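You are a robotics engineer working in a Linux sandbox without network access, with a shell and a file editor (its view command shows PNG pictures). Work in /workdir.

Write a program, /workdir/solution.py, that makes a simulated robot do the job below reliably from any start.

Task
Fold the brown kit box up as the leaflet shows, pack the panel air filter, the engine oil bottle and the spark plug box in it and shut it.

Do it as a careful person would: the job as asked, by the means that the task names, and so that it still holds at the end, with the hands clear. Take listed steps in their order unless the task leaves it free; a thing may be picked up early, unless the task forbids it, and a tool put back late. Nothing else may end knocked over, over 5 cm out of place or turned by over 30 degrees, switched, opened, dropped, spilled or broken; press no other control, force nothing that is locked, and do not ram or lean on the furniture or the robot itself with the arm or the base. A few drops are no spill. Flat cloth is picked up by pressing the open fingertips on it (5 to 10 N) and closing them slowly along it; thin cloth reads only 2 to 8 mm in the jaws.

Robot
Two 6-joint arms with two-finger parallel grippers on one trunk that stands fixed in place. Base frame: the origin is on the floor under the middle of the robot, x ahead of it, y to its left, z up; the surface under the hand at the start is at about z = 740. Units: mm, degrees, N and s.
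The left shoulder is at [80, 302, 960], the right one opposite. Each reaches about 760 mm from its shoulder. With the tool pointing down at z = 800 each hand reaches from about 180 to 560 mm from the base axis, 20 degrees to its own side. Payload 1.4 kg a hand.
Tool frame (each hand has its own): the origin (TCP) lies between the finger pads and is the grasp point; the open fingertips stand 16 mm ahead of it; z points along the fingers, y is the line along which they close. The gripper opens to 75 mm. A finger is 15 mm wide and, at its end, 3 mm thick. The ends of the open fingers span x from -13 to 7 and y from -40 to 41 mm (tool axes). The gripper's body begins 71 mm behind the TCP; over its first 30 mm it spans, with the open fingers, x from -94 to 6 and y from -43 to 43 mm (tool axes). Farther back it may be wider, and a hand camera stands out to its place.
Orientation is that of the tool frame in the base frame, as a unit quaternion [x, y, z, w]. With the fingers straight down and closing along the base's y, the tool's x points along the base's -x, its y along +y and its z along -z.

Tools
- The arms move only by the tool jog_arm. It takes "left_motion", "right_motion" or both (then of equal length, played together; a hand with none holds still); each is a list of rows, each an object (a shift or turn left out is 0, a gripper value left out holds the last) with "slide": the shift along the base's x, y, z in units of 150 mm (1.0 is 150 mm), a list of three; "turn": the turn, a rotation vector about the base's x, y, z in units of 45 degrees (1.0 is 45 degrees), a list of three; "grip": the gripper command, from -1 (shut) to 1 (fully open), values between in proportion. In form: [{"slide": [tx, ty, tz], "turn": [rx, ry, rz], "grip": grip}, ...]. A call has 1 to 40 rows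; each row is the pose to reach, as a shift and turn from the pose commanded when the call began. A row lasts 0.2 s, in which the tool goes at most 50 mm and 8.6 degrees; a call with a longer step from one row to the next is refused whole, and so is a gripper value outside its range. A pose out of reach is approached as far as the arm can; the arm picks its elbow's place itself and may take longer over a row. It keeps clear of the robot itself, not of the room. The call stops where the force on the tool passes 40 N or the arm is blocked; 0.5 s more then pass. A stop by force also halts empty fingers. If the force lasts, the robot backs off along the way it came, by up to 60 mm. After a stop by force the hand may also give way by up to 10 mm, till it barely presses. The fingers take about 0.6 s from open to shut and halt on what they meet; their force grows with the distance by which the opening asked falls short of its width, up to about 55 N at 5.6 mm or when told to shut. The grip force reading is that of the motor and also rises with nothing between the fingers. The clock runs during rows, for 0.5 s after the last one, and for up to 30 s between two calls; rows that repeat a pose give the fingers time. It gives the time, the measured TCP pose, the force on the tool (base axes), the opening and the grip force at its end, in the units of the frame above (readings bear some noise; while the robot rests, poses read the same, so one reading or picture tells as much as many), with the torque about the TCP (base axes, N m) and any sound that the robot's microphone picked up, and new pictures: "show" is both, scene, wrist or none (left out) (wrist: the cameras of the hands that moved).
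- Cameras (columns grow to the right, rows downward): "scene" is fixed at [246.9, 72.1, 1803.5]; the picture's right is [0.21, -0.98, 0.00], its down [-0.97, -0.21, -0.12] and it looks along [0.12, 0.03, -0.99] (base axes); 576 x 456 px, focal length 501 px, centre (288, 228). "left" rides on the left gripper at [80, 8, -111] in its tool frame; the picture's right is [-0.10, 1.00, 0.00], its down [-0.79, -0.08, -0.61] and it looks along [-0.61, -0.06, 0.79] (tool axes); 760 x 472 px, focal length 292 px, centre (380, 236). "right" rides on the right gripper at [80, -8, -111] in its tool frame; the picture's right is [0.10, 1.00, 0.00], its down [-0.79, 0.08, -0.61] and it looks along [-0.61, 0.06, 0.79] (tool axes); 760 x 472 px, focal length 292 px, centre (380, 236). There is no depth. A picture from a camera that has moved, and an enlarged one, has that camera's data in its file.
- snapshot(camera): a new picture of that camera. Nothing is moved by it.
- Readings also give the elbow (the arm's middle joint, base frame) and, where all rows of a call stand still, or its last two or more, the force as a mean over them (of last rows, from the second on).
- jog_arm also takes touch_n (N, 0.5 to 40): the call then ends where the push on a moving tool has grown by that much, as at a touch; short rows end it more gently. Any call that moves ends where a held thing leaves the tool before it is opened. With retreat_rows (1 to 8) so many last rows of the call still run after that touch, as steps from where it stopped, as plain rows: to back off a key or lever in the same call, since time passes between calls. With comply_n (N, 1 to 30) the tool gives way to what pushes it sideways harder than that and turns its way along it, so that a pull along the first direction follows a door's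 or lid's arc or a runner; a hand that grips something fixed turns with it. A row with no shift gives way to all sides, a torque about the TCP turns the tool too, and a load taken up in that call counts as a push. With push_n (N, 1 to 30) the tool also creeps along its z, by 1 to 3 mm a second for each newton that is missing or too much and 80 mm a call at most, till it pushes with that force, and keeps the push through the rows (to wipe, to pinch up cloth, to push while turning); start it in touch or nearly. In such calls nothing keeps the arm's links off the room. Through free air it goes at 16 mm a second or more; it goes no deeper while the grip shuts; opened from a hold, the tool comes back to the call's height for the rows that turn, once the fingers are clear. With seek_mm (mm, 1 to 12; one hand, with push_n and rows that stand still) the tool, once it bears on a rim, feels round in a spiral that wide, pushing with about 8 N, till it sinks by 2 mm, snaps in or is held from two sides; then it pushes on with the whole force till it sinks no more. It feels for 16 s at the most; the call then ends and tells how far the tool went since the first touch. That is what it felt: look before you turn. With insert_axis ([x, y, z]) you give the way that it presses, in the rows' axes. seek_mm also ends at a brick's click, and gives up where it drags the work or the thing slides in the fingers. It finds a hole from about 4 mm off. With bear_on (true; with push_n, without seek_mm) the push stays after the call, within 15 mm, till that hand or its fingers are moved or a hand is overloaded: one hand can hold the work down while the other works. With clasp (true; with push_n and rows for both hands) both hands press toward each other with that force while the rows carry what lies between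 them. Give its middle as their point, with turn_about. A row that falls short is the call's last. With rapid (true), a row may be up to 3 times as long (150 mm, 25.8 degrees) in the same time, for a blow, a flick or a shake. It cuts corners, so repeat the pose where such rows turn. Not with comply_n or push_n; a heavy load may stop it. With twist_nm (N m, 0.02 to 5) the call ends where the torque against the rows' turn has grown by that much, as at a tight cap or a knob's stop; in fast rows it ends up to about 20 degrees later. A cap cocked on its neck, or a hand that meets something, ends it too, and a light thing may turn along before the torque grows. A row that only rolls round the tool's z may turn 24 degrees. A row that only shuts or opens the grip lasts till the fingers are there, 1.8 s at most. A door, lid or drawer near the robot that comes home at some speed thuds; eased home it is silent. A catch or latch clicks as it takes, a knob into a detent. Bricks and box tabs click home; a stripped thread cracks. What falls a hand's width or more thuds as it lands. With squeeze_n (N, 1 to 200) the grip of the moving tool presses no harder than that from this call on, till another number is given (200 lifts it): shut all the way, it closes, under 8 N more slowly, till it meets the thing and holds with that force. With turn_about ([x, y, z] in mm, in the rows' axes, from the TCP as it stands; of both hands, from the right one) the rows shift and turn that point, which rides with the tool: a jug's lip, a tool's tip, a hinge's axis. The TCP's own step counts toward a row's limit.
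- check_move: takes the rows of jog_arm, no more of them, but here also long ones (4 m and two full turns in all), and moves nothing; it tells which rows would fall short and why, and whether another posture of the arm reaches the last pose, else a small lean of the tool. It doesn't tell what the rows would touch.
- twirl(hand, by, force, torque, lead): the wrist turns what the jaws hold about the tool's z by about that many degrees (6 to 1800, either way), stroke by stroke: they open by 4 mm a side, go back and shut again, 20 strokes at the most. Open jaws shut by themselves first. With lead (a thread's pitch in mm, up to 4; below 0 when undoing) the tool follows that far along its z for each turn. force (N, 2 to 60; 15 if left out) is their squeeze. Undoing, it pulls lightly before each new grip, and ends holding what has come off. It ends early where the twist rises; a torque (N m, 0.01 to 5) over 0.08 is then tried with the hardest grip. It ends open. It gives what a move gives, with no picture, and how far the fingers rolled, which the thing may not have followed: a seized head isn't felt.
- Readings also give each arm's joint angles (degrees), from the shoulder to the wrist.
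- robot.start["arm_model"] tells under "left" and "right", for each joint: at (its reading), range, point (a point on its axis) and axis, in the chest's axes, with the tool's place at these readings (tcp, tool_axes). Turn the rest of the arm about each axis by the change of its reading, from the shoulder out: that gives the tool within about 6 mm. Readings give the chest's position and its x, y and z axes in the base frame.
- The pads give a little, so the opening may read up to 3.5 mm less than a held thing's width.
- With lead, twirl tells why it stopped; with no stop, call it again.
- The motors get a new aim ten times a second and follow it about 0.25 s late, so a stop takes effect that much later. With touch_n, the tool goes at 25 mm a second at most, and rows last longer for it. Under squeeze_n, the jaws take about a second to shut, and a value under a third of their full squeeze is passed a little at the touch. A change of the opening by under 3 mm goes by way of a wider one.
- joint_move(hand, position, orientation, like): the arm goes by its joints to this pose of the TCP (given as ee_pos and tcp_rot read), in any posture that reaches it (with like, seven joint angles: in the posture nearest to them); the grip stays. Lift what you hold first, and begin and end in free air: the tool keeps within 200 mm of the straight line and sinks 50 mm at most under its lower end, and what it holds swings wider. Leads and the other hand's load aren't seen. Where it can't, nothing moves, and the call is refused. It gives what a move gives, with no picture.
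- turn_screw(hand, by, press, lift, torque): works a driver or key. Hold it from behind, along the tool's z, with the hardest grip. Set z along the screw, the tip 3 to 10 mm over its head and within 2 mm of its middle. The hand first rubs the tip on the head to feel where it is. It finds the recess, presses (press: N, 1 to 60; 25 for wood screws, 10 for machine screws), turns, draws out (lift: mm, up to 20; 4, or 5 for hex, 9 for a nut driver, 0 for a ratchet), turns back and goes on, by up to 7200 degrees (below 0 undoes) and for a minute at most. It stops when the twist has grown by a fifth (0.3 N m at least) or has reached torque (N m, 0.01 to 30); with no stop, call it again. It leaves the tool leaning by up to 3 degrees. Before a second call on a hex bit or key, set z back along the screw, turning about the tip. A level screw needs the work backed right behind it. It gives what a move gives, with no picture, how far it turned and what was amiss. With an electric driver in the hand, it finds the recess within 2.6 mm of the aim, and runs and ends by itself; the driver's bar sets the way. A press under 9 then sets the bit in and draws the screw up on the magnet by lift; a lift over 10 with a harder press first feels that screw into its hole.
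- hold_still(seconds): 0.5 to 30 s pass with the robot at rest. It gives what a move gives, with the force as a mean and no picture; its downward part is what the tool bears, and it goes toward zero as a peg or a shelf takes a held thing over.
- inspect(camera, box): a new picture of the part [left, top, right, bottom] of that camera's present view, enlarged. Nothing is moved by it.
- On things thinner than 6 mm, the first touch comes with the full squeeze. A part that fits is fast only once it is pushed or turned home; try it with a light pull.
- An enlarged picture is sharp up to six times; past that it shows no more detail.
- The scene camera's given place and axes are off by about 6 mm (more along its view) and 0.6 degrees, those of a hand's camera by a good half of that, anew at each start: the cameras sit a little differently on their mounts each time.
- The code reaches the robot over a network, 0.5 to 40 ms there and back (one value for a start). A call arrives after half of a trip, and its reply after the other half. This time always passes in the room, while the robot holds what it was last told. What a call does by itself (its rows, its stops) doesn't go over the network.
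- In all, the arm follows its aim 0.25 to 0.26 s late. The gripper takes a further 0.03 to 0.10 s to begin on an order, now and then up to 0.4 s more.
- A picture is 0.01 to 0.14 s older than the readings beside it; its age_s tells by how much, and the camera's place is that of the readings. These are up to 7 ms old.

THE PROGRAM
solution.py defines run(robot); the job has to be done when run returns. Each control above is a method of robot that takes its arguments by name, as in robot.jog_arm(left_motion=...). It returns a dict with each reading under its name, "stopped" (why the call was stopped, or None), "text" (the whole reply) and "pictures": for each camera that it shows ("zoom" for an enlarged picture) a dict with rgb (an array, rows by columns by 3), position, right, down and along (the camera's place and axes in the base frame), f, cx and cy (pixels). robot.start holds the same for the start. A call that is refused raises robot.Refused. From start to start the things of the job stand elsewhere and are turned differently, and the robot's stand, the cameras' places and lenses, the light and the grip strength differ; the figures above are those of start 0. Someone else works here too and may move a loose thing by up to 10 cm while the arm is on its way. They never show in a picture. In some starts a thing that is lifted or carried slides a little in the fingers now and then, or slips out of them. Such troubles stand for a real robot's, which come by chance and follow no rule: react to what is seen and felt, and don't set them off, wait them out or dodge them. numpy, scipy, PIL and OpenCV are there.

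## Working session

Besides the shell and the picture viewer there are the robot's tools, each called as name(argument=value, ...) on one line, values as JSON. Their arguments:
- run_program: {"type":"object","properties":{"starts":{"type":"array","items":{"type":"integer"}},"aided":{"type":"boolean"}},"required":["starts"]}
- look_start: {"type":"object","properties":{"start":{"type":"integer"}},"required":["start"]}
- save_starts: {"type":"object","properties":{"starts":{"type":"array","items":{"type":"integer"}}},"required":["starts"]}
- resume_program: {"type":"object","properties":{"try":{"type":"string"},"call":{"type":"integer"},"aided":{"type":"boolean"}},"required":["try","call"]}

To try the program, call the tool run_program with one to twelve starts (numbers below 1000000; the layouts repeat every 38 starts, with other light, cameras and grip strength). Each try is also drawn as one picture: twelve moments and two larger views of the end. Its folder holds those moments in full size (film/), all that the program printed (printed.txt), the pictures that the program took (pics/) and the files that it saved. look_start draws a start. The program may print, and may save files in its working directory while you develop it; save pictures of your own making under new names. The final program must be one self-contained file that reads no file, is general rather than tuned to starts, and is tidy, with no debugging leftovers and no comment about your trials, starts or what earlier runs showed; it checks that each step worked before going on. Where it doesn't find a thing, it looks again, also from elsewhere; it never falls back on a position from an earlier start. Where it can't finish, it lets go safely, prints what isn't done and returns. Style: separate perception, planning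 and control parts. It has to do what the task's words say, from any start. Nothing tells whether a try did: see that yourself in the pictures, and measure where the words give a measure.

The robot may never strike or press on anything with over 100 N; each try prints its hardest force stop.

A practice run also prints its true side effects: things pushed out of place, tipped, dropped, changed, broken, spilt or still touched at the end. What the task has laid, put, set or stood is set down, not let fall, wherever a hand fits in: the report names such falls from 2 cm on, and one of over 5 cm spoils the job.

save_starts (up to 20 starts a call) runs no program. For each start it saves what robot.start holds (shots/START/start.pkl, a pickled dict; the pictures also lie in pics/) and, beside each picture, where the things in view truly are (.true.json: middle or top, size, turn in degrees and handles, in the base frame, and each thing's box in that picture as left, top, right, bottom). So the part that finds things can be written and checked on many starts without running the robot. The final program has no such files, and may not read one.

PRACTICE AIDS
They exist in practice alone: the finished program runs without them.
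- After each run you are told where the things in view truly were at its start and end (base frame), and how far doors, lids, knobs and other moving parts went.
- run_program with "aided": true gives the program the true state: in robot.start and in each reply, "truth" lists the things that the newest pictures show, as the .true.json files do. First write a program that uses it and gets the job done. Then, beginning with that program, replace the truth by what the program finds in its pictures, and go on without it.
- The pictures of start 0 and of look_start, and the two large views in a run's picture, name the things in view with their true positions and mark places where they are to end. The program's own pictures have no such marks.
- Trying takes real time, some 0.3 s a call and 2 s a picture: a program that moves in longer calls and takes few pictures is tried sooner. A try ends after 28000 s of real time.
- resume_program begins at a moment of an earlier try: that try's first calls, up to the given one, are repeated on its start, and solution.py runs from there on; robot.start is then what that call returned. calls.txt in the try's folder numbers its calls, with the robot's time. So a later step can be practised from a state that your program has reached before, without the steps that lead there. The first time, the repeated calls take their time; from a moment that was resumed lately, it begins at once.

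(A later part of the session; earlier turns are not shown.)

run_program(starts=[40794,50008,50047,50086,50125,50242,50281,50398,50437,50515,50554,50593], aided=true)

```text
start 40794: the program ran to its end; ended at 700 s after 503 calls; force stops 2, the hardest at 42 N; side effects: none; picture: runs/135_start40794/film.png
truly, at the start (base frame, mm): brown kit box middle [395.0, 50.0, 741.0], turned -103.0 degrees; panel air filter middle [624.0, 298.0, 750.0], turned 89.0 degrees; brown kit box inside top [399.0, 49.0, 743.0], turned -103.0 degrees; engine oil bottle middle [614.0, -149.0, 752.0], turned -11.0 degrees; spark plug box middle [498.0, 354.0, 752.0], turned 75.0 degrees; brown kit box right front ear middle [284.0, -43.0, 741.0], turned to -0.0 degrees (shut 90.0, open 0.0); brown kit box right outer wall middle [367.0, -69.0, 741.0], turned to -0.0 degrees (shut 90.0, open 0.0); brown kit box front wall middle [310.0, 70.0, 741.0], turned to 0.0 degrees (shut 90.0, open 0.0); brown kit box right wall top middle [360.0, -100.0, 741.0], turned to 0.0 degrees (shut 90.0, open 0.0); brown kit box right inner wall middle [353.0, -131.0, 741.0], turned to 0.0 degrees (shut 90.0, open 0.0); brown kit box right back ear middle [453.0, -82.0, 741.0], turned to 0.0 degrees (shut 90.0, open 0.0); brown kit box back wall middle [481.0, 30.0, 741.0], turned to -0.0 degrees (shut 90.0, open 0.0); brown kit box left front ear middle [337.0, 183.0, 741.0], turned to -0.0 degrees (shut 90.0, open 0.0); brown kit box left outer wall middle [423.0, 170.0, 741.0], turned to -0.0 degrees (shut 90.0, open 0.0); brown kit box right lid wing middle [543.0, -90.0, 741.0], turned to 0.0 degrees (shut 90.0, open 0.0); brown kit box left wall top middle [431.0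, 201.0, 741.0], turned to 0.0 degrees (shut 90.0, open 0.0)
truly, at the end (base frame, mm): spark plug box middle [414.0, 4.0, 755.0], turned 3.0 degrees; brown kit box left wall top middle [408.0, 96.0, 799.0], turned to 93.1 degrees (shut 90.0, open 0.0); brown kit box right front ear middle [383.0, -87.0, 771.0], turned to 89.5 degrees (shut 90.0, open 0.0); brown kit box right wall top middle [419.0, -85.0, 799.0], turned to 92.8 degrees (shut 90.0, open 0.0); brown kit box left outer wall middle [407.0, 99.0, 771.0], turned to 89.5 degrees (shut 90.0, open 0.0); brown kit box left inner wall middle [408.0, 92.0, 771.0], turned to 86.2 degrees (shut 90.0, open 0.0); brown kit box left lid wing middle [411.0, 88.0, 776.0], turned to 88.9 degrees (shut 90.0, open 0.0); brown kit box right outer wall middle [419.0, -88.0, 771.0], turned to 89.5 degrees (shut 90.0, open 0.0); brown kit box right inner wall middle [418.0, -81.0, 771.0], turned to 86.5 degrees (shut 90.0, open 0.0); brown kit box right lid wing middle [421.0, -77.0, 776.0], turned to 88.9 degrees (shut 90.0, open 0.0)
truly, parts that move: brown kit box right front ear turns from 90 (shut) to 0 (open) degrees: -0 at the start, -11.5 to 172 on the way, 89.5 at the end; brown kit box right outer wall turns from 90 (shut) to 0 (open) degrees: -0 at the start, -0 to 90.8 on the way, 89.5 at the end; brown kit box front wall turns from 90 (shut) to 0 (open) degrees: 0 at the start, 0 to 140.3 on the way, 84.8 at the end; brown kit box right wall top turns from 90 (shut) to 0 (open) degrees: 0 at the start, 0 to 96.2 on the way, 92.8 at the end; brown kit box right inner wall turns from 90 (shut) to 0 (open) degrees: 0 at the start, 0 to 110.5 on the way, 86.5 at the end; brown kit box right back ear turns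 from 90 (shut) to 0 (open) degrees: 0 at the start, -6.4 to 172 on the way, 89.5 at the end; brown kit box back wall turns from 90 (shut) to 0 (open) degrees: -0 at the start, -0 to 138.8 on the way, 88.1 at the end; brown kit box left front ear turns from 90 (shut) to 0 (open) degrees: -0 at the start, -11.5 to 172 on the way, 89.5 at the end

start 50008: the program ran to its end; ended at 747 s after 544 calls; force stops 0; side effects: none; picture: runs/135_start50008/film.png
truly, at the start (base frame, mm): brown kit box middle [296.0, 149.0, 741.0], turned -89.0 degrees; panel air filter middle [563.0, 373.0, 750.0], turned 110.0 degrees; brown kit box inside top [300.0, 149.0, 743.0], turned -89.0 degrees; engine oil bottle middle [460.0, -225.0, 752.0], turned -126.0 degrees; spark plug box middle [435.0, 350.0, 752.0], turned 119.0 degrees; brown kit box right wall top middle [298.0, -6.0, 741.0], turned to 0.0 degrees (shut 90.0, open 0.0); brown kit box right outer wall middle [298.0, 26.0, 741.0], turned to -0.0 degrees (shut 90.0, open 0.0); brown kit box left inner wall middle [294.0, 336.0, 741.0], turned to 0.0 degrees (shut 90.0, open 0.0); brown kit box right inner wall middle [298.0, -38.0, 741.0], turned to 0.0 degrees (shut 90.0, open 0.0); brown kit box right front ear middle [211.0, 32.0, 741.0], turned to -0.0 degrees (shut 90.0, open 0.0); brown kit box left wall top middle [295.0, 304.0, 741.0], turned to 0.0 degrees (shut 90.0, open 0.0); brown kit box left outer wall middle [295.0, 271.0, 741.0], turned to -0.0 degrees (shut 90.0, open 0.0); brown kit box left back ear middle [382.0, 266.0, 741.0], turned to 0.0 degrees (shut 90.0, open 0.0); brown kit box right back ear middle [384.0, 34.0, 741.0], turned to 0.0 degrees (shut 90.0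, open 0.0); brown kit box front wall middle [209.0, 148.0, 741.0], turned to -0.0 degrees (shut 90.0, open 0.0); brown kit box left front ear middle [208.0, 264.0, 741.0], turned to -0.0 degrees (shut 90.0, open 0.0)
truly, at the end (base frame, mm): spark plug box middle [433.0, -9.0, 755.0], turned -178.0 degrees; brown kit box right front ear middle [398.0, -99.0, 771.0], turned to 89.5 degrees (shut 90.0, open 0.0); brown kit box right wall top middle [434.0, -97.0, 799.0], turned to 92.5 degrees (shut 90.0, open 0.0); brown kit box left wall top middle [427.0, 83.0, 799.0], turned to 93.3 degrees (shut 90.0, open 0.0); brown kit box right outer wall middle [434.0, -101.0, 771.0], turned to 89.5 degrees (shut 90.0, open 0.0); brown kit box left outer wall middle [427.0, 86.0, 771.0], turned to 89.5 degrees (shut 90.0, open 0.0); brown kit box right lid wing middle [438.0, -89.0, 776.0], turned to 88.9 degrees (shut 90.0, open 0.0); brown kit box left inner wall middle [427.0, 79.0, 771.0], turned to 86.0 degrees (shut 90.0, open 0.0)
truly, parts that move: brown kit box right wall top turns from 90 (shut) to 0 (open) degrees: 0 at the start, 0 to 94.7 on the way, 92.5 at the end; brown kit box right outer wall turns from 90 (shut) to 0 (open) degrees: -0 at the start, -0 to 90.7 on the way, 89.5 at the end; brown kit box left inner wall turns from 90 (shut) to 0 (open) degrees: 0 at the start, 0 to 107.9 on the way, 86 at the end; brown kit box right inner wall turns from 90 (shut) to 0 (open) degrees: 0 at the start, 0 to 111 on the way, 86.8 at the end; brown kit box right front ear turns from 90 (shut) to 0 (open) degrees: -0 at the start, -17.3 to 172 on the way, 89.5 at the end; brown kit box left wall top turns from 90 (shut) to 0 (open) degrees: 0 at the start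, 0 to 98 on the way, 93.3 at the end; brown kit box left outer wall turns from 90 (shut) to 0 (open) degrees: -0 at the start, -0.1 to 90.7 on the way, 89.5 at the end; brown kit box left back ear turns from 90 (shut) to 0 (open) degrees: 0 at the start, -4.8 to 168.6 on the way, 89.5 at the end

start 50047: the program ran to its end; ended at 714 s after 505 calls; force stops 0; side effects: none; picture: runs/135_start50047/film.png
truly, at the start (base frame, mm): brown kit box middle [417.0, -51.0, 741.0], turned 91.0 degrees; panel air filter middle [596.0, 143.0, 750.0], turned -24.0 degrees; brown kit box inside top [413.0, -51.0, 743.0], turned 91.0 degrees; engine oil bottle middle [429.0, -459.0, 752.0], turned -24.0 degrees; spark plug box middle [413.0, 407.0, 752.0], turned -27.0 degrees; brown kit box left back ear middle [331.0, -168.0, 741.0], turned to 0.0 degrees (shut 90.0, open 0.0); brown kit box left outer wall middle [418.0, -173.0, 741.0], turned to -0.0 degrees (shut 90.0, open 0.0); brown kit box left wall top middle [418.0, -206.0, 741.0], turned to 0.0 degrees (shut 90.0, open 0.0); brown kit box left inner wall middle [419.0, -238.0, 741.0], turned to 0.0 degrees (shut 90.0, open 0.0); brown kit box left lid wing middle [242.0, -156.0, 741.0], turned to 0.0 degrees (shut 90.0, open 0.0); brown kit box back wall middle [328.0, -52.0, 741.0], turned to -0.0 degrees (shut 90.0, open 0.0); brown kit box left front ear middle [505.0, -166.0, 741.0], turned to -0.0 degrees (shut 90.0, open 0.0); brown kit box lid middle [242.0, -53.0, 741.0], turned to -0.0 degrees (shut 90.0, open 0.0); brown kit box front wall middle [504.0, -50.0, 741.0], turned to 0.0 degrees (shut 90.0, open 0.0); brown kit box tuck flap middle [159.0, -54.0, 741.0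], turned to -0.0 degrees (shut 90.0, open 0.0); brown kit box right back ear middle [329.0, 64.0, 741.0], turned to 0.0 degrees (shut 90.0, open 0.0)
truly, at the end (base frame, mm): spark plug box middle [431.0, -4.0, 755.0], turned 2.0 degrees; brown kit box right front ear middle [396.0, -94.0, 771.0], turned to 89.5 degrees (shut 90.0, open 0.0); brown kit box left wall top middle [426.0, 88.0, 799.0], turned to 93.7 degrees (shut 90.0, open 0.0); brown kit box right wall top middle [431.0, -93.0, 799.0], turned to 92.7 degrees (shut 90.0, open 0.0); brown kit box left outer wall middle [426.0, 91.0, 771.0], turned to 89.5 degrees (shut 90.0, open 0.0); brown kit box right outer wall middle [432.0, -96.0, 771.0], turned to 89.5 degrees (shut 90.0, open 0.0); brown kit box left inner wall middle [426.0, 84.0, 771.0], turned to 85.5 degrees (shut 90.0, open 0.0); brown kit box right inner wall middle [431.0, -89.0, 771.0], turned to 86.6 degrees (shut 90.0, open 0.0); brown kit box left lid wing middle [431.0, 80.0, 776.0], turned to 88.9 degrees (shut 90.0, open 0.0); brown kit box right lid wing middle [436.0, -85.0, 776.0], turned to 88.9 degrees (shut 90.0, open 0.0)
truly, parts that move: brown kit box left back ear turns from 90 (shut) to 0 (open) degrees: 0 at the start, -4.2 to 172 on the way, 89.5 at the end; brown kit box left outer wall turns from 90 (shut) to 0 (open) degrees: -0 at the start, -0 to 90.8 on the way, 89.5 at the end; brown kit box left wall top turns from 90 (shut) to 0 (open) degrees: 0 at the start, 0 to 96 on the way, 93.7 at the end; brown kit box left inner wall turns from 90 (shut) to 0 (open) degrees: 0 at the start, 0 to 111 on the way, 85.5 at the end; brown kit box left lid wing turns from 90 (shut) to 0 (open) degrees: 0 at the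 start, -0.6 to 90.6 on the way, 88.9 at the end; brown kit box back wall turns from 90 (shut) to 0 (open) degrees: -0 at the start, -0 to 139.6 on the way, 86.8 at the end; brown kit box left front ear turns from 90 (shut) to 0 (open) degrees: -0 at the start, -14.6 to 172 on the way, 89.5 at the end; brown kit box lid turns from 90 (shut) to 0 (open) degrees: -0 at the start, -27.8 to 95.6 on the way, 95.5 at the end

start 50086: the program ran to its end; ended at 708 s after 519 calls; force stops 2, the hardest at 45 N; side effects: none; picture: runs/135_start50086/film.png
truly, at the start (base frame, mm): brown kit box middle [366.0, 91.0, 741.0], turned 28.0 degrees; panel air filter middle [530.0, 383.0, 750.0], turned -56.0 degrees; brown kit box inside top [364.0, 95.0, 743.0], turned 28.0 degrees; engine oil bottle middle [328.0, -378.0, 752.0], turned -23.0 degrees; spark plug box middle [439.0, 325.0, 752.0], turned 126.0 degrees; brown kit box left front ear middle [305.0, -40.0, 741.0], turned to -0.0 degrees (shut 90.0, open 0.0); brown kit box left wall top middle [230.0, 17.0, 741.0], turned to -0.0 degrees (shut 90.0, open 0.0); brown kit box left inner wall middle [202.0, 2.0, 741.0], turned to -0.0 degrees (shut 90.0, open 0.0); brown kit box left outer wall middle [258.0, 33.0, 741.0], turned to -0.0 degrees (shut 90.0, open 0.0); brown kit box lid middle [283.0, 244.0, 741.0], turned to -0.0 degrees (shut 90.0, open 0.0); brown kit box back wall middle [324.0, 169.0, 741.0], turned to -0.0 degrees (shut 90.0, open 0.0); brown kit box right lid wing middle [373.0, 295.0, 741.0], turned to 0.0 degrees (shut 90.0, open 0.0); brown kit box front wall middle [408.0, 14.0, 741.0], turned to 0.0 degrees (shut 90.0, open 0.0); brown kit box tuck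 flap middle [243.0, 317.0, 741.0], turned to -0.0 degrees (shut 90.0, open 0.0); brown kit box left back ear middle [222.0, 112.0, 741.0], turned to 0.0 degrees (shut 90.0, open 0.0); brown kit box right back ear middle [426.0, 223.0, 741.0], turned to 0.0 degrees (shut 90.0, open 0.0)
truly, at the end (base frame, mm): brown kit box middle [429.0, -1.0, 741.0], turned -90.0 degrees; spark plug box middle [430.0, -2.0, 755.0], turned 179.0 degrees; brown kit box right wall top middle [429.0, -91.0, 799.0], turned to 92.9 degrees (shut 90.0, open 0.0); brown kit box right front ear middle [393.0, -91.0, 771.0], turned to 89.5 degrees (shut 90.0, open 0.0); brown kit box left wall top middle [429.0, 89.0, 799.0], turned to 93.8 degrees (shut 90.0, open 0.0); brown kit box right outer wall middle [429.0, -95.0, 771.0], turned to 89.5 degrees (shut 90.0, open 0.0); brown kit box left outer wall middle [429.0, 93.0, 771.0], turned to 89.5 degrees (shut 90.0, open 0.0); brown kit box right inner wall middle [429.0, -87.0, 771.0], turned to 86.4 degrees (shut 90.0, open 0.0); brown kit box right lid wing middle [432.0, -83.0, 776.0], turned to 88.9 degrees (shut 90.0, open 0.0); brown kit box left inner wall middle [429.0, 85.0, 771.0], turned to 85.5 degrees (shut 90.0, open 0.0); brown kit box left lid wing middle [432.0, 81.0, 776.0], turned to 88.9 degrees (shut 90.0, open 0.0)
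truly, parts that move: brown kit box left front ear turns from 90 (shut) to 0 (open) degrees: -0 at the start, -19.2 to 172 on the way, 89.5 at the end; brown kit box left wall top turns from 90 (shut) to 0 (open) degrees: -0 at the start, -0 to 97.1 on the way, 93.8 at the end; brown kit box left inner wall turns from 90 (shut) to 0 (open) degrees: -0 at the start, -0 to 111.2 on the way, 85.5 at the end; brown kit box left outer wall turns from 90 (shut) to 0 (open) degrees: -0 at the start, -0 to 90.8 on the way, 89.5 at the end; brown kit box lid turns from 90 (shut) to 0 (open) degrees: -0 at the start, -25.9 to 94.2 on the way, 94.2 at the end; brown kit box back wall turns from 90 (shut) to 0 (open) degrees: -0 at the start, -0.1 to 139.7 on the way, 88.1 at the end; brown kit box right lid wing turns from 90 (shut) to 0 (open) degrees: 0 at the start, -0.6 to 93.6 on the way, 88.9 at the end; brown kit box front wall turns from 90 (shut) to 0 (open) degrees: 0 at the start, 0 to 143.2 on the way, 85.3 at the end

start 50125: the program ran to its end; ended at 747 s after 542 calls; force stops 0; side effects: none; picture: runs/135_start50125/film.png
truly, at the start (base frame, mm): brown kit box middle [272.0, 66.0, 741.0], turned -81.0 degrees; panel air filter middle [427.0, 298.0, 750.0], turned -12.0 degrees; brown kit box inside top [276.0, 66.0, 743.0], turned -81.0 degrees; engine oil bottle middle [490.0, -231.0, 752.0], turned 171.0 degrees; spark plug box middle [324.0, 475.0, 752.0], turned 63.0 degrees; brown kit box right outer wall middle [292.0, -55.0, 741.0], turned to -0.0 degrees (shut 90.0, open 0.0); brown kit box right wall top middle [297.0, -87.0, 741.0], turned to 0.0 degrees (shut 90.0, open 0.0); brown kit box right front ear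 middle [206.0, -63.0, 741.0], turned to -0.0 degrees (shut 90.0, open 0.0); brown kit box left back ear middle [339.0, 194.0, 741.0], turned to 0.0 degrees (shut 90.0, open 0.0); brown kit box front wall middle [186.0, 51.0, 741.0], turned to 0.0 degrees (shut 90.0, open 0.0); brown kit box right back ear middle [377.0, -35.0, 741.0], turned to 0.0 degrees (shut 90.0, open 0.0); brown kit box left lid wing middle [429.0, 196.0, 741.0], turned to 0.0 degrees (shut 90.0, open 0.0); brown kit box back wall middle [359.0, 80.0, 741.0], turned to -0.0 degrees (shut 90.0, open 0.0); brown kit box right inner wall middle [303.0, -119.0, 741.0], turned to 0.0 degrees (shut 90.0, open 0.0); brown kit box left inner wall middle [242.0, 250.0, 741.0], turned to 0.0 degrees (shut 90.0, open 0.0); brown kit box left wall top middle [247.0, 218.0, 741.0], turned to 0.0 degrees (shut 90.0, open 0.0)
truly, at the end (base frame, mm): spark plug box middle [437.0, -3.0, 755.0], turned 2.0 degrees; brown kit box right front ear middle [402.0, -93.0, 772.0], turned to 89.5 degrees (shut 90.0, open 0.0); brown kit box right wall top middle [437.0, -92.0, 799.0], turned to 92.7 degrees (shut 90.0, open 0.0); brown kit box left wall top middle [430.0, 88.0, 799.0], turned to 90.7 degrees (shut 90.0, open 0.0); brown kit box right outer wall middle [437.0, -95.0, 771.0], turned to 89.5 degrees (shut 90.0, open 0.0); brown kit box left outer wall middle [430.0, 92.0, 771.0], turned to 89.5 degrees (shut 90.0, open 0.0); brown kit box right inner wall middle [437.0, -88.0, 771.0], turned to 86.6 degrees (shut 90.0, open 0.0); brown kit box right lid wing middle [439.0, -84.0, 776.0], turned to 88.9 degrees (shut 90.0, open 0.0); brown kit box left inner wall middle [431.0, 84.0, 771.0], turned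 to 88.7 degrees (shut 90.0, open 0.0); brown kit box left lid wing middle [433.0, 81.0, 776.0], turned to 88.9 degrees (shut 90.0, open 0.0)
truly, parts that move: brown kit box right outer wall turns from 90 (shut) to 0 (open) degrees: -0 at the start, -0 to 90.8 on the way, 89.5 at the end; brown kit box right wall top turns from 90 (shut) to 0 (open) degrees: 0 at the start, 0 to 97.8 on the way, 92.7 at the end; brown kit box right front ear turns from 90 (shut) to 0 (open) degrees: -0 at the start, -19.7 to 172 on the way, 89.5 at the end; brown kit box left back ear turns from 90 (shut) to 0 (open) degrees: 0 at the start, -5.2 to 170.5 on the way, 89.5 at the end; brown kit box front wall turns from 90 (shut) to 0 (open) degrees: 0 at the start, 0 to 143.4 on the way, 84.7 at the end; brown kit box right back ear turns from 90 (shut) to 0 (open) degrees: 0 at the start, -9.4 to 172 on the way, 89.5 at the end; brown kit box left lid wing turns from 90 (shut) to 0 (open) degrees: 0 at the start, 0 to 95.7 on the way, 88.9 at the end; brown kit box back wall turns from 90 (shut) to 0 (open) degrees: -0 at the start, -0 to 140.2 on the way, 88.8 at the end

start 50242: the program ran to its end; ended at 740 s after 540 calls; force stops 2, the hardest at 49 N; side effects: none; picture: runs/135_start50242/film.png
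truly, at the start (base frame, mm): brown kit box middle [499.0, -140.0, 741.0], turned 5.0 degrees; panel air filter middle [565.0, 255.0, 750.0], turned -141.0 degrees; brown kit box inside top [499.0, -137.0, 743.0], turned 5.0 degrees; engine oil bottle middle [361.0, -422.0, 752.0], turned -137.0 degrees; spark plug box middle [465.0, 367.0, 752.0], turned 167.0 degrees; brown kit box left inner wall middle [313.0, -156.0, 741.0], turned to -0.0 degrees (shut 90.0, open 0.0); brown kit box left wall top middle [345.0, -154.0, 741.0], turned to -0.0 degrees (shut 90.0, open 0.0); brown kit box left outer wall middle [377.0, -151.0, 741.0], turned to -0.0 degrees (shut 90.0, open 0.0); brown kit box left front ear middle [391.0, -237.0, 741.0], turned to -0.0 degrees (shut 90.0, open 0.0); brown kit box left back ear middle [376.0, -64.0, 741.0], turned to 0.0 degrees (shut 90.0, open 0.0); brown kit box left lid wing middle [381.0, 26.0, 741.0], turned to 0.0 degrees (shut 90.0, open 0.0); brown kit box front wall middle [506.0, -228.0, 741.0], turned to 0.0 degrees (shut 90.0, open 0.0); brown kit box back wall middle [491.0, -53.0, 741.0], turned to -0.0 degrees (shut 90.0, open 0.0); brown kit box lid middle [484.0, 33.0, 741.0], turned to -0.0 degrees (shut 90.0, open 0.0); brown kit box right outer wall middle [621.0, -130.0, 741.0], turned to -0.0 degrees (shut 90.0, open 0.0); brown kit box right front ear middle [622.0, -217.0, 741.0], turned to -0.0 degrees (shut 90.0, open 0.0)
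truly, at the end (base frame, mm): spark plug box middle [429.0, 3.0, 755.0], turned -179.0 degrees; brown kit box left wall top middle [424.0, 93.0, 800.0], turned to 81.4 degrees (shut 90.0, open 0.0); brown kit box right front ear middle [393.0, -88.0, 772.0], turned to 89.5 degrees (shut 90.0, open 0.0); brown kit box right wall top middle [429.0, -88.0, 800.0], turned to 90.0 degrees (shut 90.0, open 0.0); brown kit box left outer wall middle [423.0, 96.0, 771.0], turned to 89.5 degrees (shut 90.0, open 0.0); brown kit box left inner wall middle [424.0, 89.0, 772.0], turned to 97.8 degrees (shut 90.0, open 0.0); brown kit box right outer wall middle [429.0, -91.0, 771.0], turned to 89.5 degrees (shut 90.0, open 0.0); brown kit box right lid wing middle [431.0, -80.0, 776.0], turned to 88.9 degrees (shut 90.0, open 0.0)
truly, parts that move: brown kit box left inner wall turns from 90 (shut) to 0 (open) degrees: -0 at the start, -0 to 111.5 on the way, 97.8 at the end; brown kit box left wall top turns from 90 (shut) to 0 (open) degrees: -0 at the start, -0 to 83.5 on the way, 81.4 at the end; brown kit box left outer wall turns from 90 (shut) to 0 (open) degrees: -0 at the start, -0.2 to 90.7 on the way, 89.5 at the end; brown kit box left front ear turns from 90 (shut) to 0 (open) degrees: -0 at the start, -7.9 to 172 on the way, 89.5 at the end; brown kit box left back ear turns from 90 (shut) to 0 (open) degrees: 0 at the start, -2.8 to 168.2 on the way, 89.5 at the end; brown kit box left lid wing turns from 90 (shut) to 0 (open) degrees: 0 at the start, -1 to 89.9 on the way, 88.9 at the end; brown kit box front wall turns from 90 (shut) to 0 (open) degrees: 0 at the start, 0 to 138.5 on the way, 84.2 at the end; brown kit box back wall turns from 90 (shut)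 to 0 (open) degrees: -0 at the start, -0 to 138.7 on the way, 88.5 at the end

start 50281: the program ran to its end; ended at 690 s after 484 calls; force stops 2, the hardest at 41 N; side effects: none; picture: runs/135_start50281/film.png
truly, at the start (base frame, mm): brown kit box middle [501.0, -46.0, 741.0], turned 132.0 degrees; panel air filter middle [500.0, 211.0, 750.0], turned -121.0 degrees; brown kit box inside top [498.0, -49.0, 743.0], turned 132.0 degrees; engine oil bottle middle [520.0, -410.0, 752.0], turned 129.0 degrees; spark plug box middle [371.0, 252.0, 752.0], turned -92.0 degrees; brown kit box right lid wing middle [302.0, -88.0, 741.0], turned to 0.0 degrees (shut 90.0, open 0.0); brown kit box lid middle [372.0, -163.0, 741.0], turned to -0.0 degrees (shut 90.0, open 0.0); brown kit box tuck flap middle [311.0, -219.0, 741.0], turned to -0.0 degrees (shut 90.0, open 0.0); brown kit box right back ear middle [359.0, -18.0, 741.0], turned to 0.0 degrees (shut 90.0, open 0.0); brown kit box back wall middle [436.0, -105.0, 741.0], turned to -0.0 degrees (shut 90.0, open 0.0); brown kit box left lid wing middle [441.0, -241.0, 741.0], turned to 0.0 degrees (shut 90.0, open 0.0); brown kit box right outer wall middle [419.0, 45.0, 741.0], turned to -0.0 degrees (shut 90.0, open 0.0); brown kit box right wall top middle [397.0, 69.0, 741.0], turned to 0.0 degrees (shut 90.0, open 0.0); brown kit box left back ear middle [515.0, -190.0, 741.0], turned to 0.0 degrees (shut 90.0, open 0.0); brown kit box right inner wall middle [376.0, 92.0, 741.0], turned to 0.0 degrees (shut 90.0, open 0.0); brown kit box left outer wall middle [584.0, -137.0, 741.0], turned to -0.0 degrees (shut 90.0, open 0.0)
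truly, at the end (base frame, mm): spark plug box middle [434.0, 3.0, 755.0], turned 180.0 degrees; brown kit box left wall top middle [431.0, 94.0, 800.0], turned to 88.2 degrees (shut 90.0, open 0.0); brown kit box right wall top middle [433.0, -86.0, 799.0], turned to 92.7 degrees (shut 90.0, open 0.0); brown kit box right front ear middle [397.0, -87.0, 772.0], turned to 89.5 degrees (shut 90.0, open 0.0); brown kit box left outer wall middle [431.0, 97.0, 771.0], turned to 89.5 degrees (shut 90.0, open 0.0); brown kit box right outer wall middle [433.0, -90.0, 771.0], turned to 89.5 degrees (shut 90.0, open 0.0); brown kit box left inner wall middle [431.0, 90.0, 771.0], turned to 91.1 degrees (shut 90.0, open 0.0); brown kit box left lid wing middle [434.0, 86.0, 776.0], turned to 88.9 degrees (shut 90.0, open 0.0); brown kit box right inner wall middle [432.0, -83.0, 771.0], turned to 86.6 degrees (shut 90.0, open 0.0); brown kit box right lid wing middle [435.0, -79.0, 776.0], turned to 88.9 degrees (shut 90.0, open 0.0)
truly, parts that move: brown kit box right lid wing turns from 90 (shut) to 0 (open) degrees: 0 at the start, -0.5 to 91.1 on the way, 88.9 at the end; brown kit box lid turns from 90 (shut) to 0 (open) degrees: -0 at the start, -25.7 to 94 on the way, 93.9 at the end; brown kit box tuck flap turns from 90 (shut) to 0 (open) degrees: -0 at the start, -1.3 to 107 on the way, 85.2 at the end; brown kit box right back ear turns from 90 (shut) to 0 (open) degrees: 0 at the start, -6.1 to 172 on the way, 89.5 at the end; brown kit box back wall turns from 90 (shut) to 0 (open) degrees: -0 at the start, -0 to 138.5 on the way, 88.4 at the end; brown kit box left lid wing turns from 90 (shut) to 0 (open) degrees: 0 at the start, 0 to 93.6 on the way,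 88.9 at the end; brown kit box right outer wall turns from 90 (shut) to 0 (open) degrees: -0 at the start, -0 to 90.7 on the way, 89.5 at the end; brown kit box right wall top turns from 90 (shut) to 0 (open) degrees: 0 at the start, 0 to 95.7 on the way, 92.7 at the end

start 50398: the program ran to its end; ended at 718 s after 531 calls; force stops 2, the hardest at 43 N; side effects: none; picture: runs/135_start50398/film.png
truly, at the start (base frame, mm): brown kit box middle [417.0, 90.0, 741.0], turned -85.0 degrees; panel air filter middle [695.0, 277.0, 750.0], turned -67.0 degrees; brown kit box inside top [421.0, 91.0, 743.0], turned -85.0 degrees; engine oil bottle middle [597.0, -287.0, 752.0], turned -4.0 degrees; spark plug box middle [433.0, 381.0, 752.0], turned 5.0 degrees; brown kit box right front ear middle [342.0, -33.0, 741.0], turned to -0.0 degrees (shut 90.0, open 0.0); brown kit box right wall top middle [432.0, -64.0, 741.0], turned to 0.0 degrees (shut 90.0, open 0.0); brown kit box right outer wall middle [429.0, -31.0, 741.0], turned to -0.0 degrees (shut 90.0, open 0.0); brown kit box right inner wall middle [435.0, -95.0, 741.0], turned to 0.0 degrees (shut 90.0, open 0.0); brown kit box front wall middle [330.0, 82.0, 741.0], turned to 0.0 degrees (shut 90.0, open 0.0); brown kit box right back ear middle [514.0, -17.0, 741.0], turned to 0.0 degrees (shut 90.0, open 0.0); brown kit box left front ear middle [320.0, 198.0, 741.0], turned to -0.0 degrees (shut 90.0, open 0.0); brown kit box left wall top middle [403.0, 245.0, 741.0], turned to 0.0 degrees (shut 90.0, open 0.0); brown kit box left inner wall middle [400.0, 276.0, 741.0], turned to 0.0 degrees (shut 90.0, open 0.0); brown kit box left outer wall middle [406.0,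 212.0, 741.0], turned to -0.0 degrees (shut 90.0, open 0.0); brown kit box back wall middle [505.0, 99.0, 741.0], turned to -0.0 degrees (shut 90.0, open 0.0)
truly, at the end (base frame, mm): brown kit box middle [434.0, -4.0, 741.0], turned -89.0 degrees; spark plug box middle [436.0, -5.0, 755.0], turned 1.0 degrees; brown kit box right front ear middle [400.0, -94.0, 771.0], turned to 89.5 degrees (shut 90.0, open 0.0); brown kit box right wall top middle [435.0, -94.0, 799.0], turned to 92.7 degrees (shut 90.0, open 0.0); brown kit box left wall top middle [433.0, 87.0, 799.0], turned to 93.2 degrees (shut 90.0, open 0.0); brown kit box right outer wall middle [435.0, -97.0, 771.0], turned to 89.5 degrees (shut 90.0, open 0.0); brown kit box left outer wall middle [433.0, 90.0, 771.0], turned to 89.5 degrees (shut 90.0, open 0.0); brown kit box right lid wing middle [439.0, -86.0, 776.0], turned to 88.9 degrees (shut 90.0, open 0.0); brown kit box left inner wall middle [433.0, 83.0, 771.0], turned to 86.0 degrees (shut 90.0, open 0.0)
truly, parts that move: brown kit box right front ear turns from 90 (shut) to 0 (open) degrees: -0 at the start, -20.4 to 172 on the way, 89.5 at the end; brown kit box right wall top turns from 90 (shut) to 0 (open) degrees: 0 at the start, 0 to 98.1 on the way, 92.7 at the end; brown kit box right outer wall turns from 90 (shut) to 0 (open) degrees: -0 at the start, -0 to 90.7 on the way, 89.5 at the end; brown kit box right inner wall turns from 90 (shut) to 0 (open) degrees: 0 at the start, 0 to 110.3 on the way, 86.6 at the end; brown kit box front wall turns from 90 (shut) to 0 (open) degrees: 0 at the start, 0 to 143.6 on the way, 84.8 at the end; brown kit box right back ear turns from 90 (shut) to 0 (open) degrees: 0 at the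 start, -5.9 to 169.8 on the way, 89.5 at the end; brown kit box left front ear turns from 90 (shut) to 0 (open) degrees: -0 at the start, -20.4 to 172 on the way, 89.5 at the end; brown kit box left wall top turns from 90 (shut) to 0 (open) degrees: 0 at the start, 0 to 98.3 on the way, 93.2 at the end

start 50437: the program ran to its end; ended at 709 s after 504 calls; force stops 0; side effects: none; picture: runs/135_start50437/film.png
truly, at the start (base frame, mm): brown kit box middle [412.0, -45.0, 741.0], turned -153.0 degrees; panel air filter middle [569.0, 317.0, 750.0], turned 44.0 degrees; brown kit box inside top [414.0, -49.0, 743.0], turned -153.0 degrees; engine oil bottle middle [465.0, -371.0, 752.0], turned 47.0 degrees; spark plug box middle [305.0, 175.0, 752.0], turned 24.0 degrees; brown kit box right back ear middle [348.0, -175.0, 741.0], turned to 0.0 degrees (shut 90.0, open 0.0); brown kit box right lid wing middle [400.0, -248.0, 741.0], turned to 0.0 degrees (shut 90.0, open 0.0); brown kit box right outer wall middle [303.0, -101.0, 741.0], turned to -0.0 degrees (shut 90.0, open 0.0); brown kit box right wall top middle [274.0, -115.0, 741.0], turned to 0.0 degrees (shut 90.0, open 0.0); brown kit box right inner wall middle [246.0, -130.0, 741.0], turned to 0.0 degrees (shut 90.0, open 0.0); brown kit box back wall middle [452.0, -124.0, 741.0], turned to -0.0 degrees (shut 90.0, open 0.0); brown kit box lid middle [491.0, -200.0, 741.0], turned to -0.0 degrees (shut 90.0, open 0.0); brown kit box right front ear middle [269.0, -20.0, 741.0], turned to -0.0 degrees (shut 90.0, open 0.0); brown kit box tuck flap middle [529.0, -274.0, 741.0], turned to -0.0 degrees (shut 90.0, open 0.0); brown kit box front wall middle [372.0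, 33.0, 741.0], turned to 0.0 degrees (shut 90.0, open 0.0); brown kit box left lid wing middle [584.0, -155.0, 741.0], turned to 0.0 degrees (shut 90.0, open 0.0)
truly, at the end (base frame, mm): spark plug box middle [437.0, -2.0, 755.0], turned 1.0 degrees; brown kit box left wall top middle [431.0, 89.0, 799.0], turned to 92.5 degrees (shut 90.0, open 0.0); brown kit box right front ear middle [399.0, -92.0, 771.0], turned to 89.5 degrees (shut 90.0, open 0.0); brown kit box right wall top middle [435.0, -91.0, 799.0], turned to 93.1 degrees (shut 90.0, open 0.0); brown kit box left outer wall middle [431.0, 93.0, 771.0], turned to 89.5 degrees (shut 90.0, open 0.0); brown kit box left inner wall middle [431.0, 85.0, 771.0], turned to 86.8 degrees (shut 90.0, open 0.0); brown kit box right outer wall middle [435.0, -94.0, 771.0], turned to 89.5 degrees (shut 90.0, open 0.0); brown kit box left lid wing middle [434.0, 82.0, 776.0], turned to 88.9 degrees (shut 90.0, open 0.0); brown kit box right inner wall middle [435.0, -87.0, 771.0], turned to 86.2 degrees (shut 90.0, open 0.0); brown kit box right lid wing middle [437.0, -83.0, 776.0], turned to 88.9 degrees (shut 90.0, open 0.0)
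truly, parts that move: brown kit box right back ear turns from 90 (shut) to 0 (open) degrees: 0 at the start, -7.3 to 170.8 on the way, 89.5 at the end; brown kit box right lid wing turns from 90 (shut) to 0 (open) degrees: 0 at the start, 0 to 93.7 on the way, 88.9 at the end; brown kit box right outer wall turns from 90 (shut) to 0 (open) degrees: -0 at the start, -0 to 90.7 on the way, 89.5 at the end; brown kit box right wall top turns from 90 (shut) to 0 (open) degrees: 0 at the start, 0 to 93.4 on the way, 93.1 at the end; brown kit box right inner wall turns from 90 (shut) to 0 (open) degrees: 0 at the start, 0 to 107.3 on the way, 86.2 at the end; brown kit box back wall turns from 90 (shut) to 0 (open) degrees: -0 at the start, -0 to 138.6 on the way, 88.6 at the end; brown kit box lid turns from 90 (shut) to 0 (open) degrees: -0 at the start, -28.1 to 93.8 on the way, 93.7 at the end; brown kit box right front ear turns from 90 (shut) to 0 (open) degrees: -0 at the start, -12.6 to 172 on the way, 89.5 at the end

start 50515: the program ran to its end; ended at 729 s after 515 calls; force stops 4, the hardest at 50 N; side effects: none; picture: runs/135_start50515/film.png
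truly, at the start (base frame, mm): brown kit box middle [381.0, -143.0, 741.0], turned -4.0 degrees; panel air filter middle [515.0, 244.0, 750.0], turned 90.0 degrees; brown kit box inside top [381.0, -139.0, 743.0], turned -4.0 degrees; engine oil bottle middle [468.0, -388.0, 752.0], turned -52.0 degrees; spark plug box middle [311.0, 236.0, 752.0], turned 70.0 degrees; brown kit box front wall middle [375.0, -230.0, 741.0], turned to 0.0 degrees (shut 90.0, open 0.0); brown kit box left front ear middle [259.0, -221.0, 741.0], turned to -0.0 degrees (shut 90.0, open 0.0); brown kit box left outer wall middle [259.0, -134.0, 741.0], turned to -0.0 degrees (shut 90.0, open 0.0); brown kit box left wall top middle [227.0, -132.0, 741.0], turned to -0.0 degrees (shut 90.0, open 0.0); brown kit box left lid wing middle [290.0, 40.0, 741.0], turned to 0.0 degrees (shut 90.0, open 0.0); brown kit box tuck flap middle [399.0, 114.0, 741.0], turned to -0.0 degrees (shut 90.0, open 0.0); brown kit box right front ear middle [491.0, -238.0, 741.0], turned to -0.0 degrees (shut 90.0, open 0.0); brown kit box back wall middle [387.0, -55.0, 741.0], turned to -0.0 degrees (shut 90.0, open 0.0); brown kit box left inner wall middle [195.0, -130.0, 741.0], turned to -0.0 degrees (shut 90.0, open 0.0); brown kit box left back ear middle [271.0, -48.0, 741.0], turned to 0.0 degrees (shut 90.0, open 0.0); brown kit box lid middle [393.0, 31.0, 741.0], turned to -0.0 degrees (shut 90.0, open 0.0)
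truly, at the end (base frame, mm): spark plug box middle [428.0, 4.0, 755.0], turned -2.0 degrees; brown kit box left wall top middle [428.0, 95.0, 800.0], turned to 88.7 degrees (shut 90.0, open 0.0); brown kit box right wall top middle [424.0, -85.0, 799.0], turned to 92.5 degrees (shut 90.0, open 0.0); brown kit box right front ear middle [388.0, -84.0, 772.0], turned to 89.5 degrees (shut 90.0, open 0.0); brown kit box left outer wall middle [428.0, 99.0, 771.0], turned to 89.5 degrees (shut 90.0, open 0.0); brown kit box left inner wall middle [428.0, 92.0, 771.0], turned to 90.6 degrees (shut 90.0, open 0.0); brown kit box right outer wall middle [424.0, -88.0, 771.0], turned to 89.5 degrees (shut 90.0, open 0.0); brown kit box right inner wall middle [424.0, -81.0, 771.0], turned to 86.8 degrees (shut 90.0, open 0.0); brown kit box right lid wing middle [428.0, -77.0, 776.0], turned to 88.9 degrees (shut 90.0, open 0.0)
truly, parts that move: brown kit box front wall turns from 90 (shut) to 0 (open) degrees: 0 at the start, 0 to 139.5 on the way, 84.6 at the end; brown kit box left front ear turns from 90 (shut) to 0 (open) degrees: -0 at the start, -10 to 172 on the way, 89.5 at the end; brown kit box left outer wall turns from 90 (shut) to 0 (open) degrees: -0 at the start, -0 to 90.7 on the way, 89.5 at the end; brown kit box left wall top turns from 90 (shut) to 0 (open) degrees: -0 at the start, -0 to 90.1 on the way, 88.7 at the end; brown kit box left lid wing turns from 90 (shut) to 0 (open) degrees: 0 at the start, 0 to 97.4 on the way, 88.9 at the end; brown kit box tuck flap turns from 90 (shut) to 0 (open) degrees: -0 at the start, -1.4 to 104.4 on the way, 83.9 at the end; brown kit box right front ear turns from 90 (shut) to 0 (open) degrees: -0 at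 the start, -10 to 172 on the way, 89.5 at the end; brown kit box back wall turns from 90 (shut) to 0 (open) degrees: -0 at the start, -0 to 140 on the way, 87.2 at the end

start 50554: the program ran to its end; ended at 424 s after 348 calls; force stops 1, the hardest at 40 N; side effects: none; picture: runs/135_start50554/film.png
truly, at the start (base frame, mm): brown kit box middle [386.0, 91.0, 741.0], turned 119.0 degrees; panel air filter middle [497.0, 335.0, 750.0], turned 177.0 degrees; brown kit box inside top [382.0, 89.0, 743.0], turned 119.0 degrees; engine oil bottle middle [344.0, -247.0, 752.0], turned 4.0 degrees; spark plug box middle [272.0, 364.0, 752.0], turned 95.0 degrees; brown kit box right wall top middle [311.0, 226.0, 741.0], turned to 0.0 degrees (shut 90.0, open 0.0); brown kit box right outer wall middle [326.0, 198.0, 741.0], turned to -0.0 degrees (shut 90.0, open 0.0); brown kit box lid middle [233.0, 6.0, 741.0], turned to -0.0 degrees (shut 90.0, open 0.0); brown kit box right inner wall middle [295.0, 254.0, 741.0], turned to 0.0 degrees (shut 90.0, open 0.0); brown kit box left lid wing middle [282.0, -85.0, 741.0], turned to 0.0 degrees (shut 90.0, open 0.0); brown kit box back wall middle [309.0, 48.0, 741.0], turned to -0.0 degrees (shut 90.0, open 0.0); brown kit box right front ear middle [405.0, 234.0, 741.0], turned to -0.0 degrees (shut 90.0, open 0.0); brown kit box left back ear middle [366.0, -53.0, 741.0], turned to 0.0 degrees (shut 90.0, open 0.0); brown kit box right back ear middle [254.0, 150.0, 741.0], turned to 0.0 degrees (shut 90.0, open 0.0); brown kit box tuck flap middle [161.0, -34.0, 741.0], turned to -0.0 degrees (shut 90.0, open 0.0); brown kit box right lid wing middle [182.0, 96.0, 741.0], turned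 to 0.0 degrees (shut 90.0, open 0.0)
truly, at the end (base frame, mm): brown kit box middle [416.0, 15.0, 741.0], turned 175.0 degrees; panel air filter middle [575.0, 403.0, 750.0], turned -175.0 degrees; brown kit box inside top [416.0, 11.0, 743.0], turned 175.0 degrees; engine oil bottle middle [584.0, -335.0, 752.0], turned -2.0 degrees; spark plug box middle [416.0, 451.0, 752.0], turned 11.0 degrees; brown kit box tuck flap middle [407.0, -99.0, 932.0], turned to -1.2 degrees (shut 90.0, open 0.0); brown kit box right lid wing middle [306.0, -67.0, 854.0], turned to 0.0 degrees (shut 90.0, open 0.0); brown kit box lid middle [409.0, -75.0, 852.0], turned to -1.1 degrees (shut 90.0, open 0.0); brown kit box right front ear middle [306.0, 91.0, 768.0], turned to -0.8 degrees (shut 90.0, open 0.0); brown kit box right back ear middle [295.0, -42.0, 768.0], turned to -0.9 degrees (shut 90.0, open 0.0); brown kit box front wall middle [422.0, 82.0, 769.0], turned to 74.9 degrees (shut 90.0, open 0.0); brown kit box left lid wing middle [512.0, -84.0, 854.0], turned to 0.0 degrees (shut 90.0, open 0.0); brown kit box right inner wall middle [230.0, 30.0, 742.0], turned to -0.0 degrees (shut 90.0, open 0.0); brown kit box back wall middle [411.0, -51.0, 770.0], turned to 74.5 degrees (shut 90.0, open 0.0); brown kit box right wall top middle [262.0, 28.0, 742.0], turned to 0.1 degrees (shut 90.0, open 0.0); brown kit box right outer wall middle [294.0, 25.0, 742.0], turned to 0.6 degrees (shut 90.0, open 0.0)
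truly, parts that move: brown kit box right wall top turns from 90 (shut) to 0 (open) degrees: 0 at the start, 0 to 0.1 on the way, 0.1 at the end; brown kit box right outer wall turns from 90 (shut) to 0 (open) degrees: -0 at the start, -0 to 0.9 on the way, 0.6 at the end; brown kit box lid turns from 90 (shut) to 0 (open) degrees: -0 at the start, -27.3 to 52.8 on the way, -1.1 at the end; brown kit box right inner wall turns from 90 (shut) to 0 (open) degrees: 0 at the start, 0 to 0 on the way, -0 at the end; brown kit box left lid wing turns from 90 (shut) to 0 (open) degrees: 0 at the start, 0 to 0.1 on the way, 0 at the end; brown kit box back wall turns from 90 (shut) to 0 (open) degrees: -0 at the start, -0 to 140.2 on the way, 74.5 at the end; brown kit box right front ear turns from 90 (shut) to 0 (open) degrees: -0 at the start, -10 to -0 on the way, -0.8 at the end; brown kit box left back ear turns from 90 (shut) to 0 (open) degrees: 0 at the start, -4 to 0.1 on the way, -1 at the end

start 50593: the program ran to its end; ended at 693 s after 505 calls; force stops 2, the hardest at 41 N; side effects: none; picture: runs/135_start50593/film.png
truly, at the start (base frame, mm): brown kit box middle [469.0, -19.0, 741.0], turned -164.0 degrees; panel air filter middle [485.0, 219.0, 750.0], turned -152.0 degrees; brown kit box inside top [470.0, -23.0, 743.0], turned -164.0 degrees; engine oil bottle middle [410.0, -314.0, 752.0], turned 89.0 degrees; spark plug box middle [561.0, 361.0, 752.0], turned -83.0 degrees; brown kit box right back ear middle [380.0, -134.0, 741.0], turned to 0.0 degrees (shut 90.0, open 0.0); brown kit box right lid wing middle [416.0, -216.0, 741.0], turned to 0.0 degrees (shut 90.0, open 0.0); brown kit box right wall top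 middle [319.0, -61.0, 741.0], turned to 0.0 degrees (shut 90.0, open 0.0); brown kit box right outer wall middle [351.0, -52.0, 741.0], turned to -0.0 degrees (shut 90.0, open 0.0); brown kit box right inner wall middle [289.0, -69.0, 741.0], turned to 0.0 degrees (shut 90.0, open 0.0); brown kit box front wall middle [445.0, 66.0, 741.0], turned to 0.0 degrees (shut 90.0, open 0.0); brown kit box right front ear middle [333.0, 33.0, 741.0], turned to -0.0 degrees (shut 90.0, open 0.0); brown kit box back wall middle [492.0, -104.0, 741.0], turned to -0.0 degrees (shut 90.0, open 0.0); brown kit box lid middle [516.0, -187.0, 741.0], turned to -0.0 degrees (shut 90.0, open 0.0); brown kit box tuck flap middle [538.0, -266.0, 741.0], turned to -0.0 degrees (shut 90.0, open 0.0); brown kit box left front ear middle [557.0, 96.0, 741.0], turned to -0.0 degrees (shut 90.0, open 0.0)
truly, at the end (base frame, mm): brown kit box middle [425.0, 2.0, 741.0], turned -90.0 degrees; spark plug box middle [424.0, 0.0, 755.0], turned 1.0 degrees; brown kit box left wall top middle [424.0, 92.0, 800.0], turned to 88.0 degrees (shut 90.0, open 0.0); brown kit box right wall top middle [426.0, -88.0, 799.0], turned to 92.8 degrees (shut 90.0, open 0.0); brown kit box right front ear middle [390.0, -89.0, 772.0], turned to 89.5 degrees (shut 90.0, open 0.0); brown kit box left outer wall middle [424.0, 95.0, 771.0], turned to 89.5 degrees (shut 90.0, open 0.0); brown kit box right outer wall middle [426.0, -92.0, 771.0], turned to 89.5 degrees (shut 90.0, open 0.0); brown kit box left inner wall middle [424.0, 88.0, 771.0], turned to 91.3 degrees (shut 90.0, open 0.0); brown kit box right inner wall middle [426.0, -85.0, 771.0], turned to 86.5 degrees (shut 90.0, open 0.0); brown kit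 box left lid wing middle [428.0, 84.0, 776.0], turned to 88.9 degrees (shut 90.0, open 0.0); brown kit box right lid wing middle [429.0, -81.0, 776.0], turned to 88.9 degrees (shut 90.0, open 0.0)
truly, parts that move: brown kit box right back ear turns from 90 (shut) to 0 (open) degrees: 0 at the start, -6.9 to 171.8 on the way, 89.5 at the end; brown kit box right lid wing turns from 90 (shut) to 0 (open) degrees: 0 at the start, -0.4 to 92.8 on the way, 88.9 at the end; brown kit box right wall top turns from 90 (shut) to 0 (open) degrees: 0 at the start, 0 to 95.9 on the way, 92.8 at the end; brown kit box right outer wall turns from 90 (shut) to 0 (open) degrees: -0 at the start, -0 to 90.8 on the way, 89.5 at the end; brown kit box right inner wall turns from 90 (shut) to 0 (open) degrees: 0 at the start, 0 to 110.6 on the way, 86.5 at the end; brown kit box front wall turns from 90 (shut) to 0 (open) degrees: 0 at the start, 0 to 140.5 on the way, 84.7 at the end; brown kit box right front ear turns from 90 (shut) to 0 (open) degrees: -0 at the start, -11.9 to 172 on the way, 89.5 at the end; brown kit box back wall turns from 90 (shut) to 0 (open) degrees: -0 at the start, -0 to 139.1 on the way, 88.1 at the end
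```

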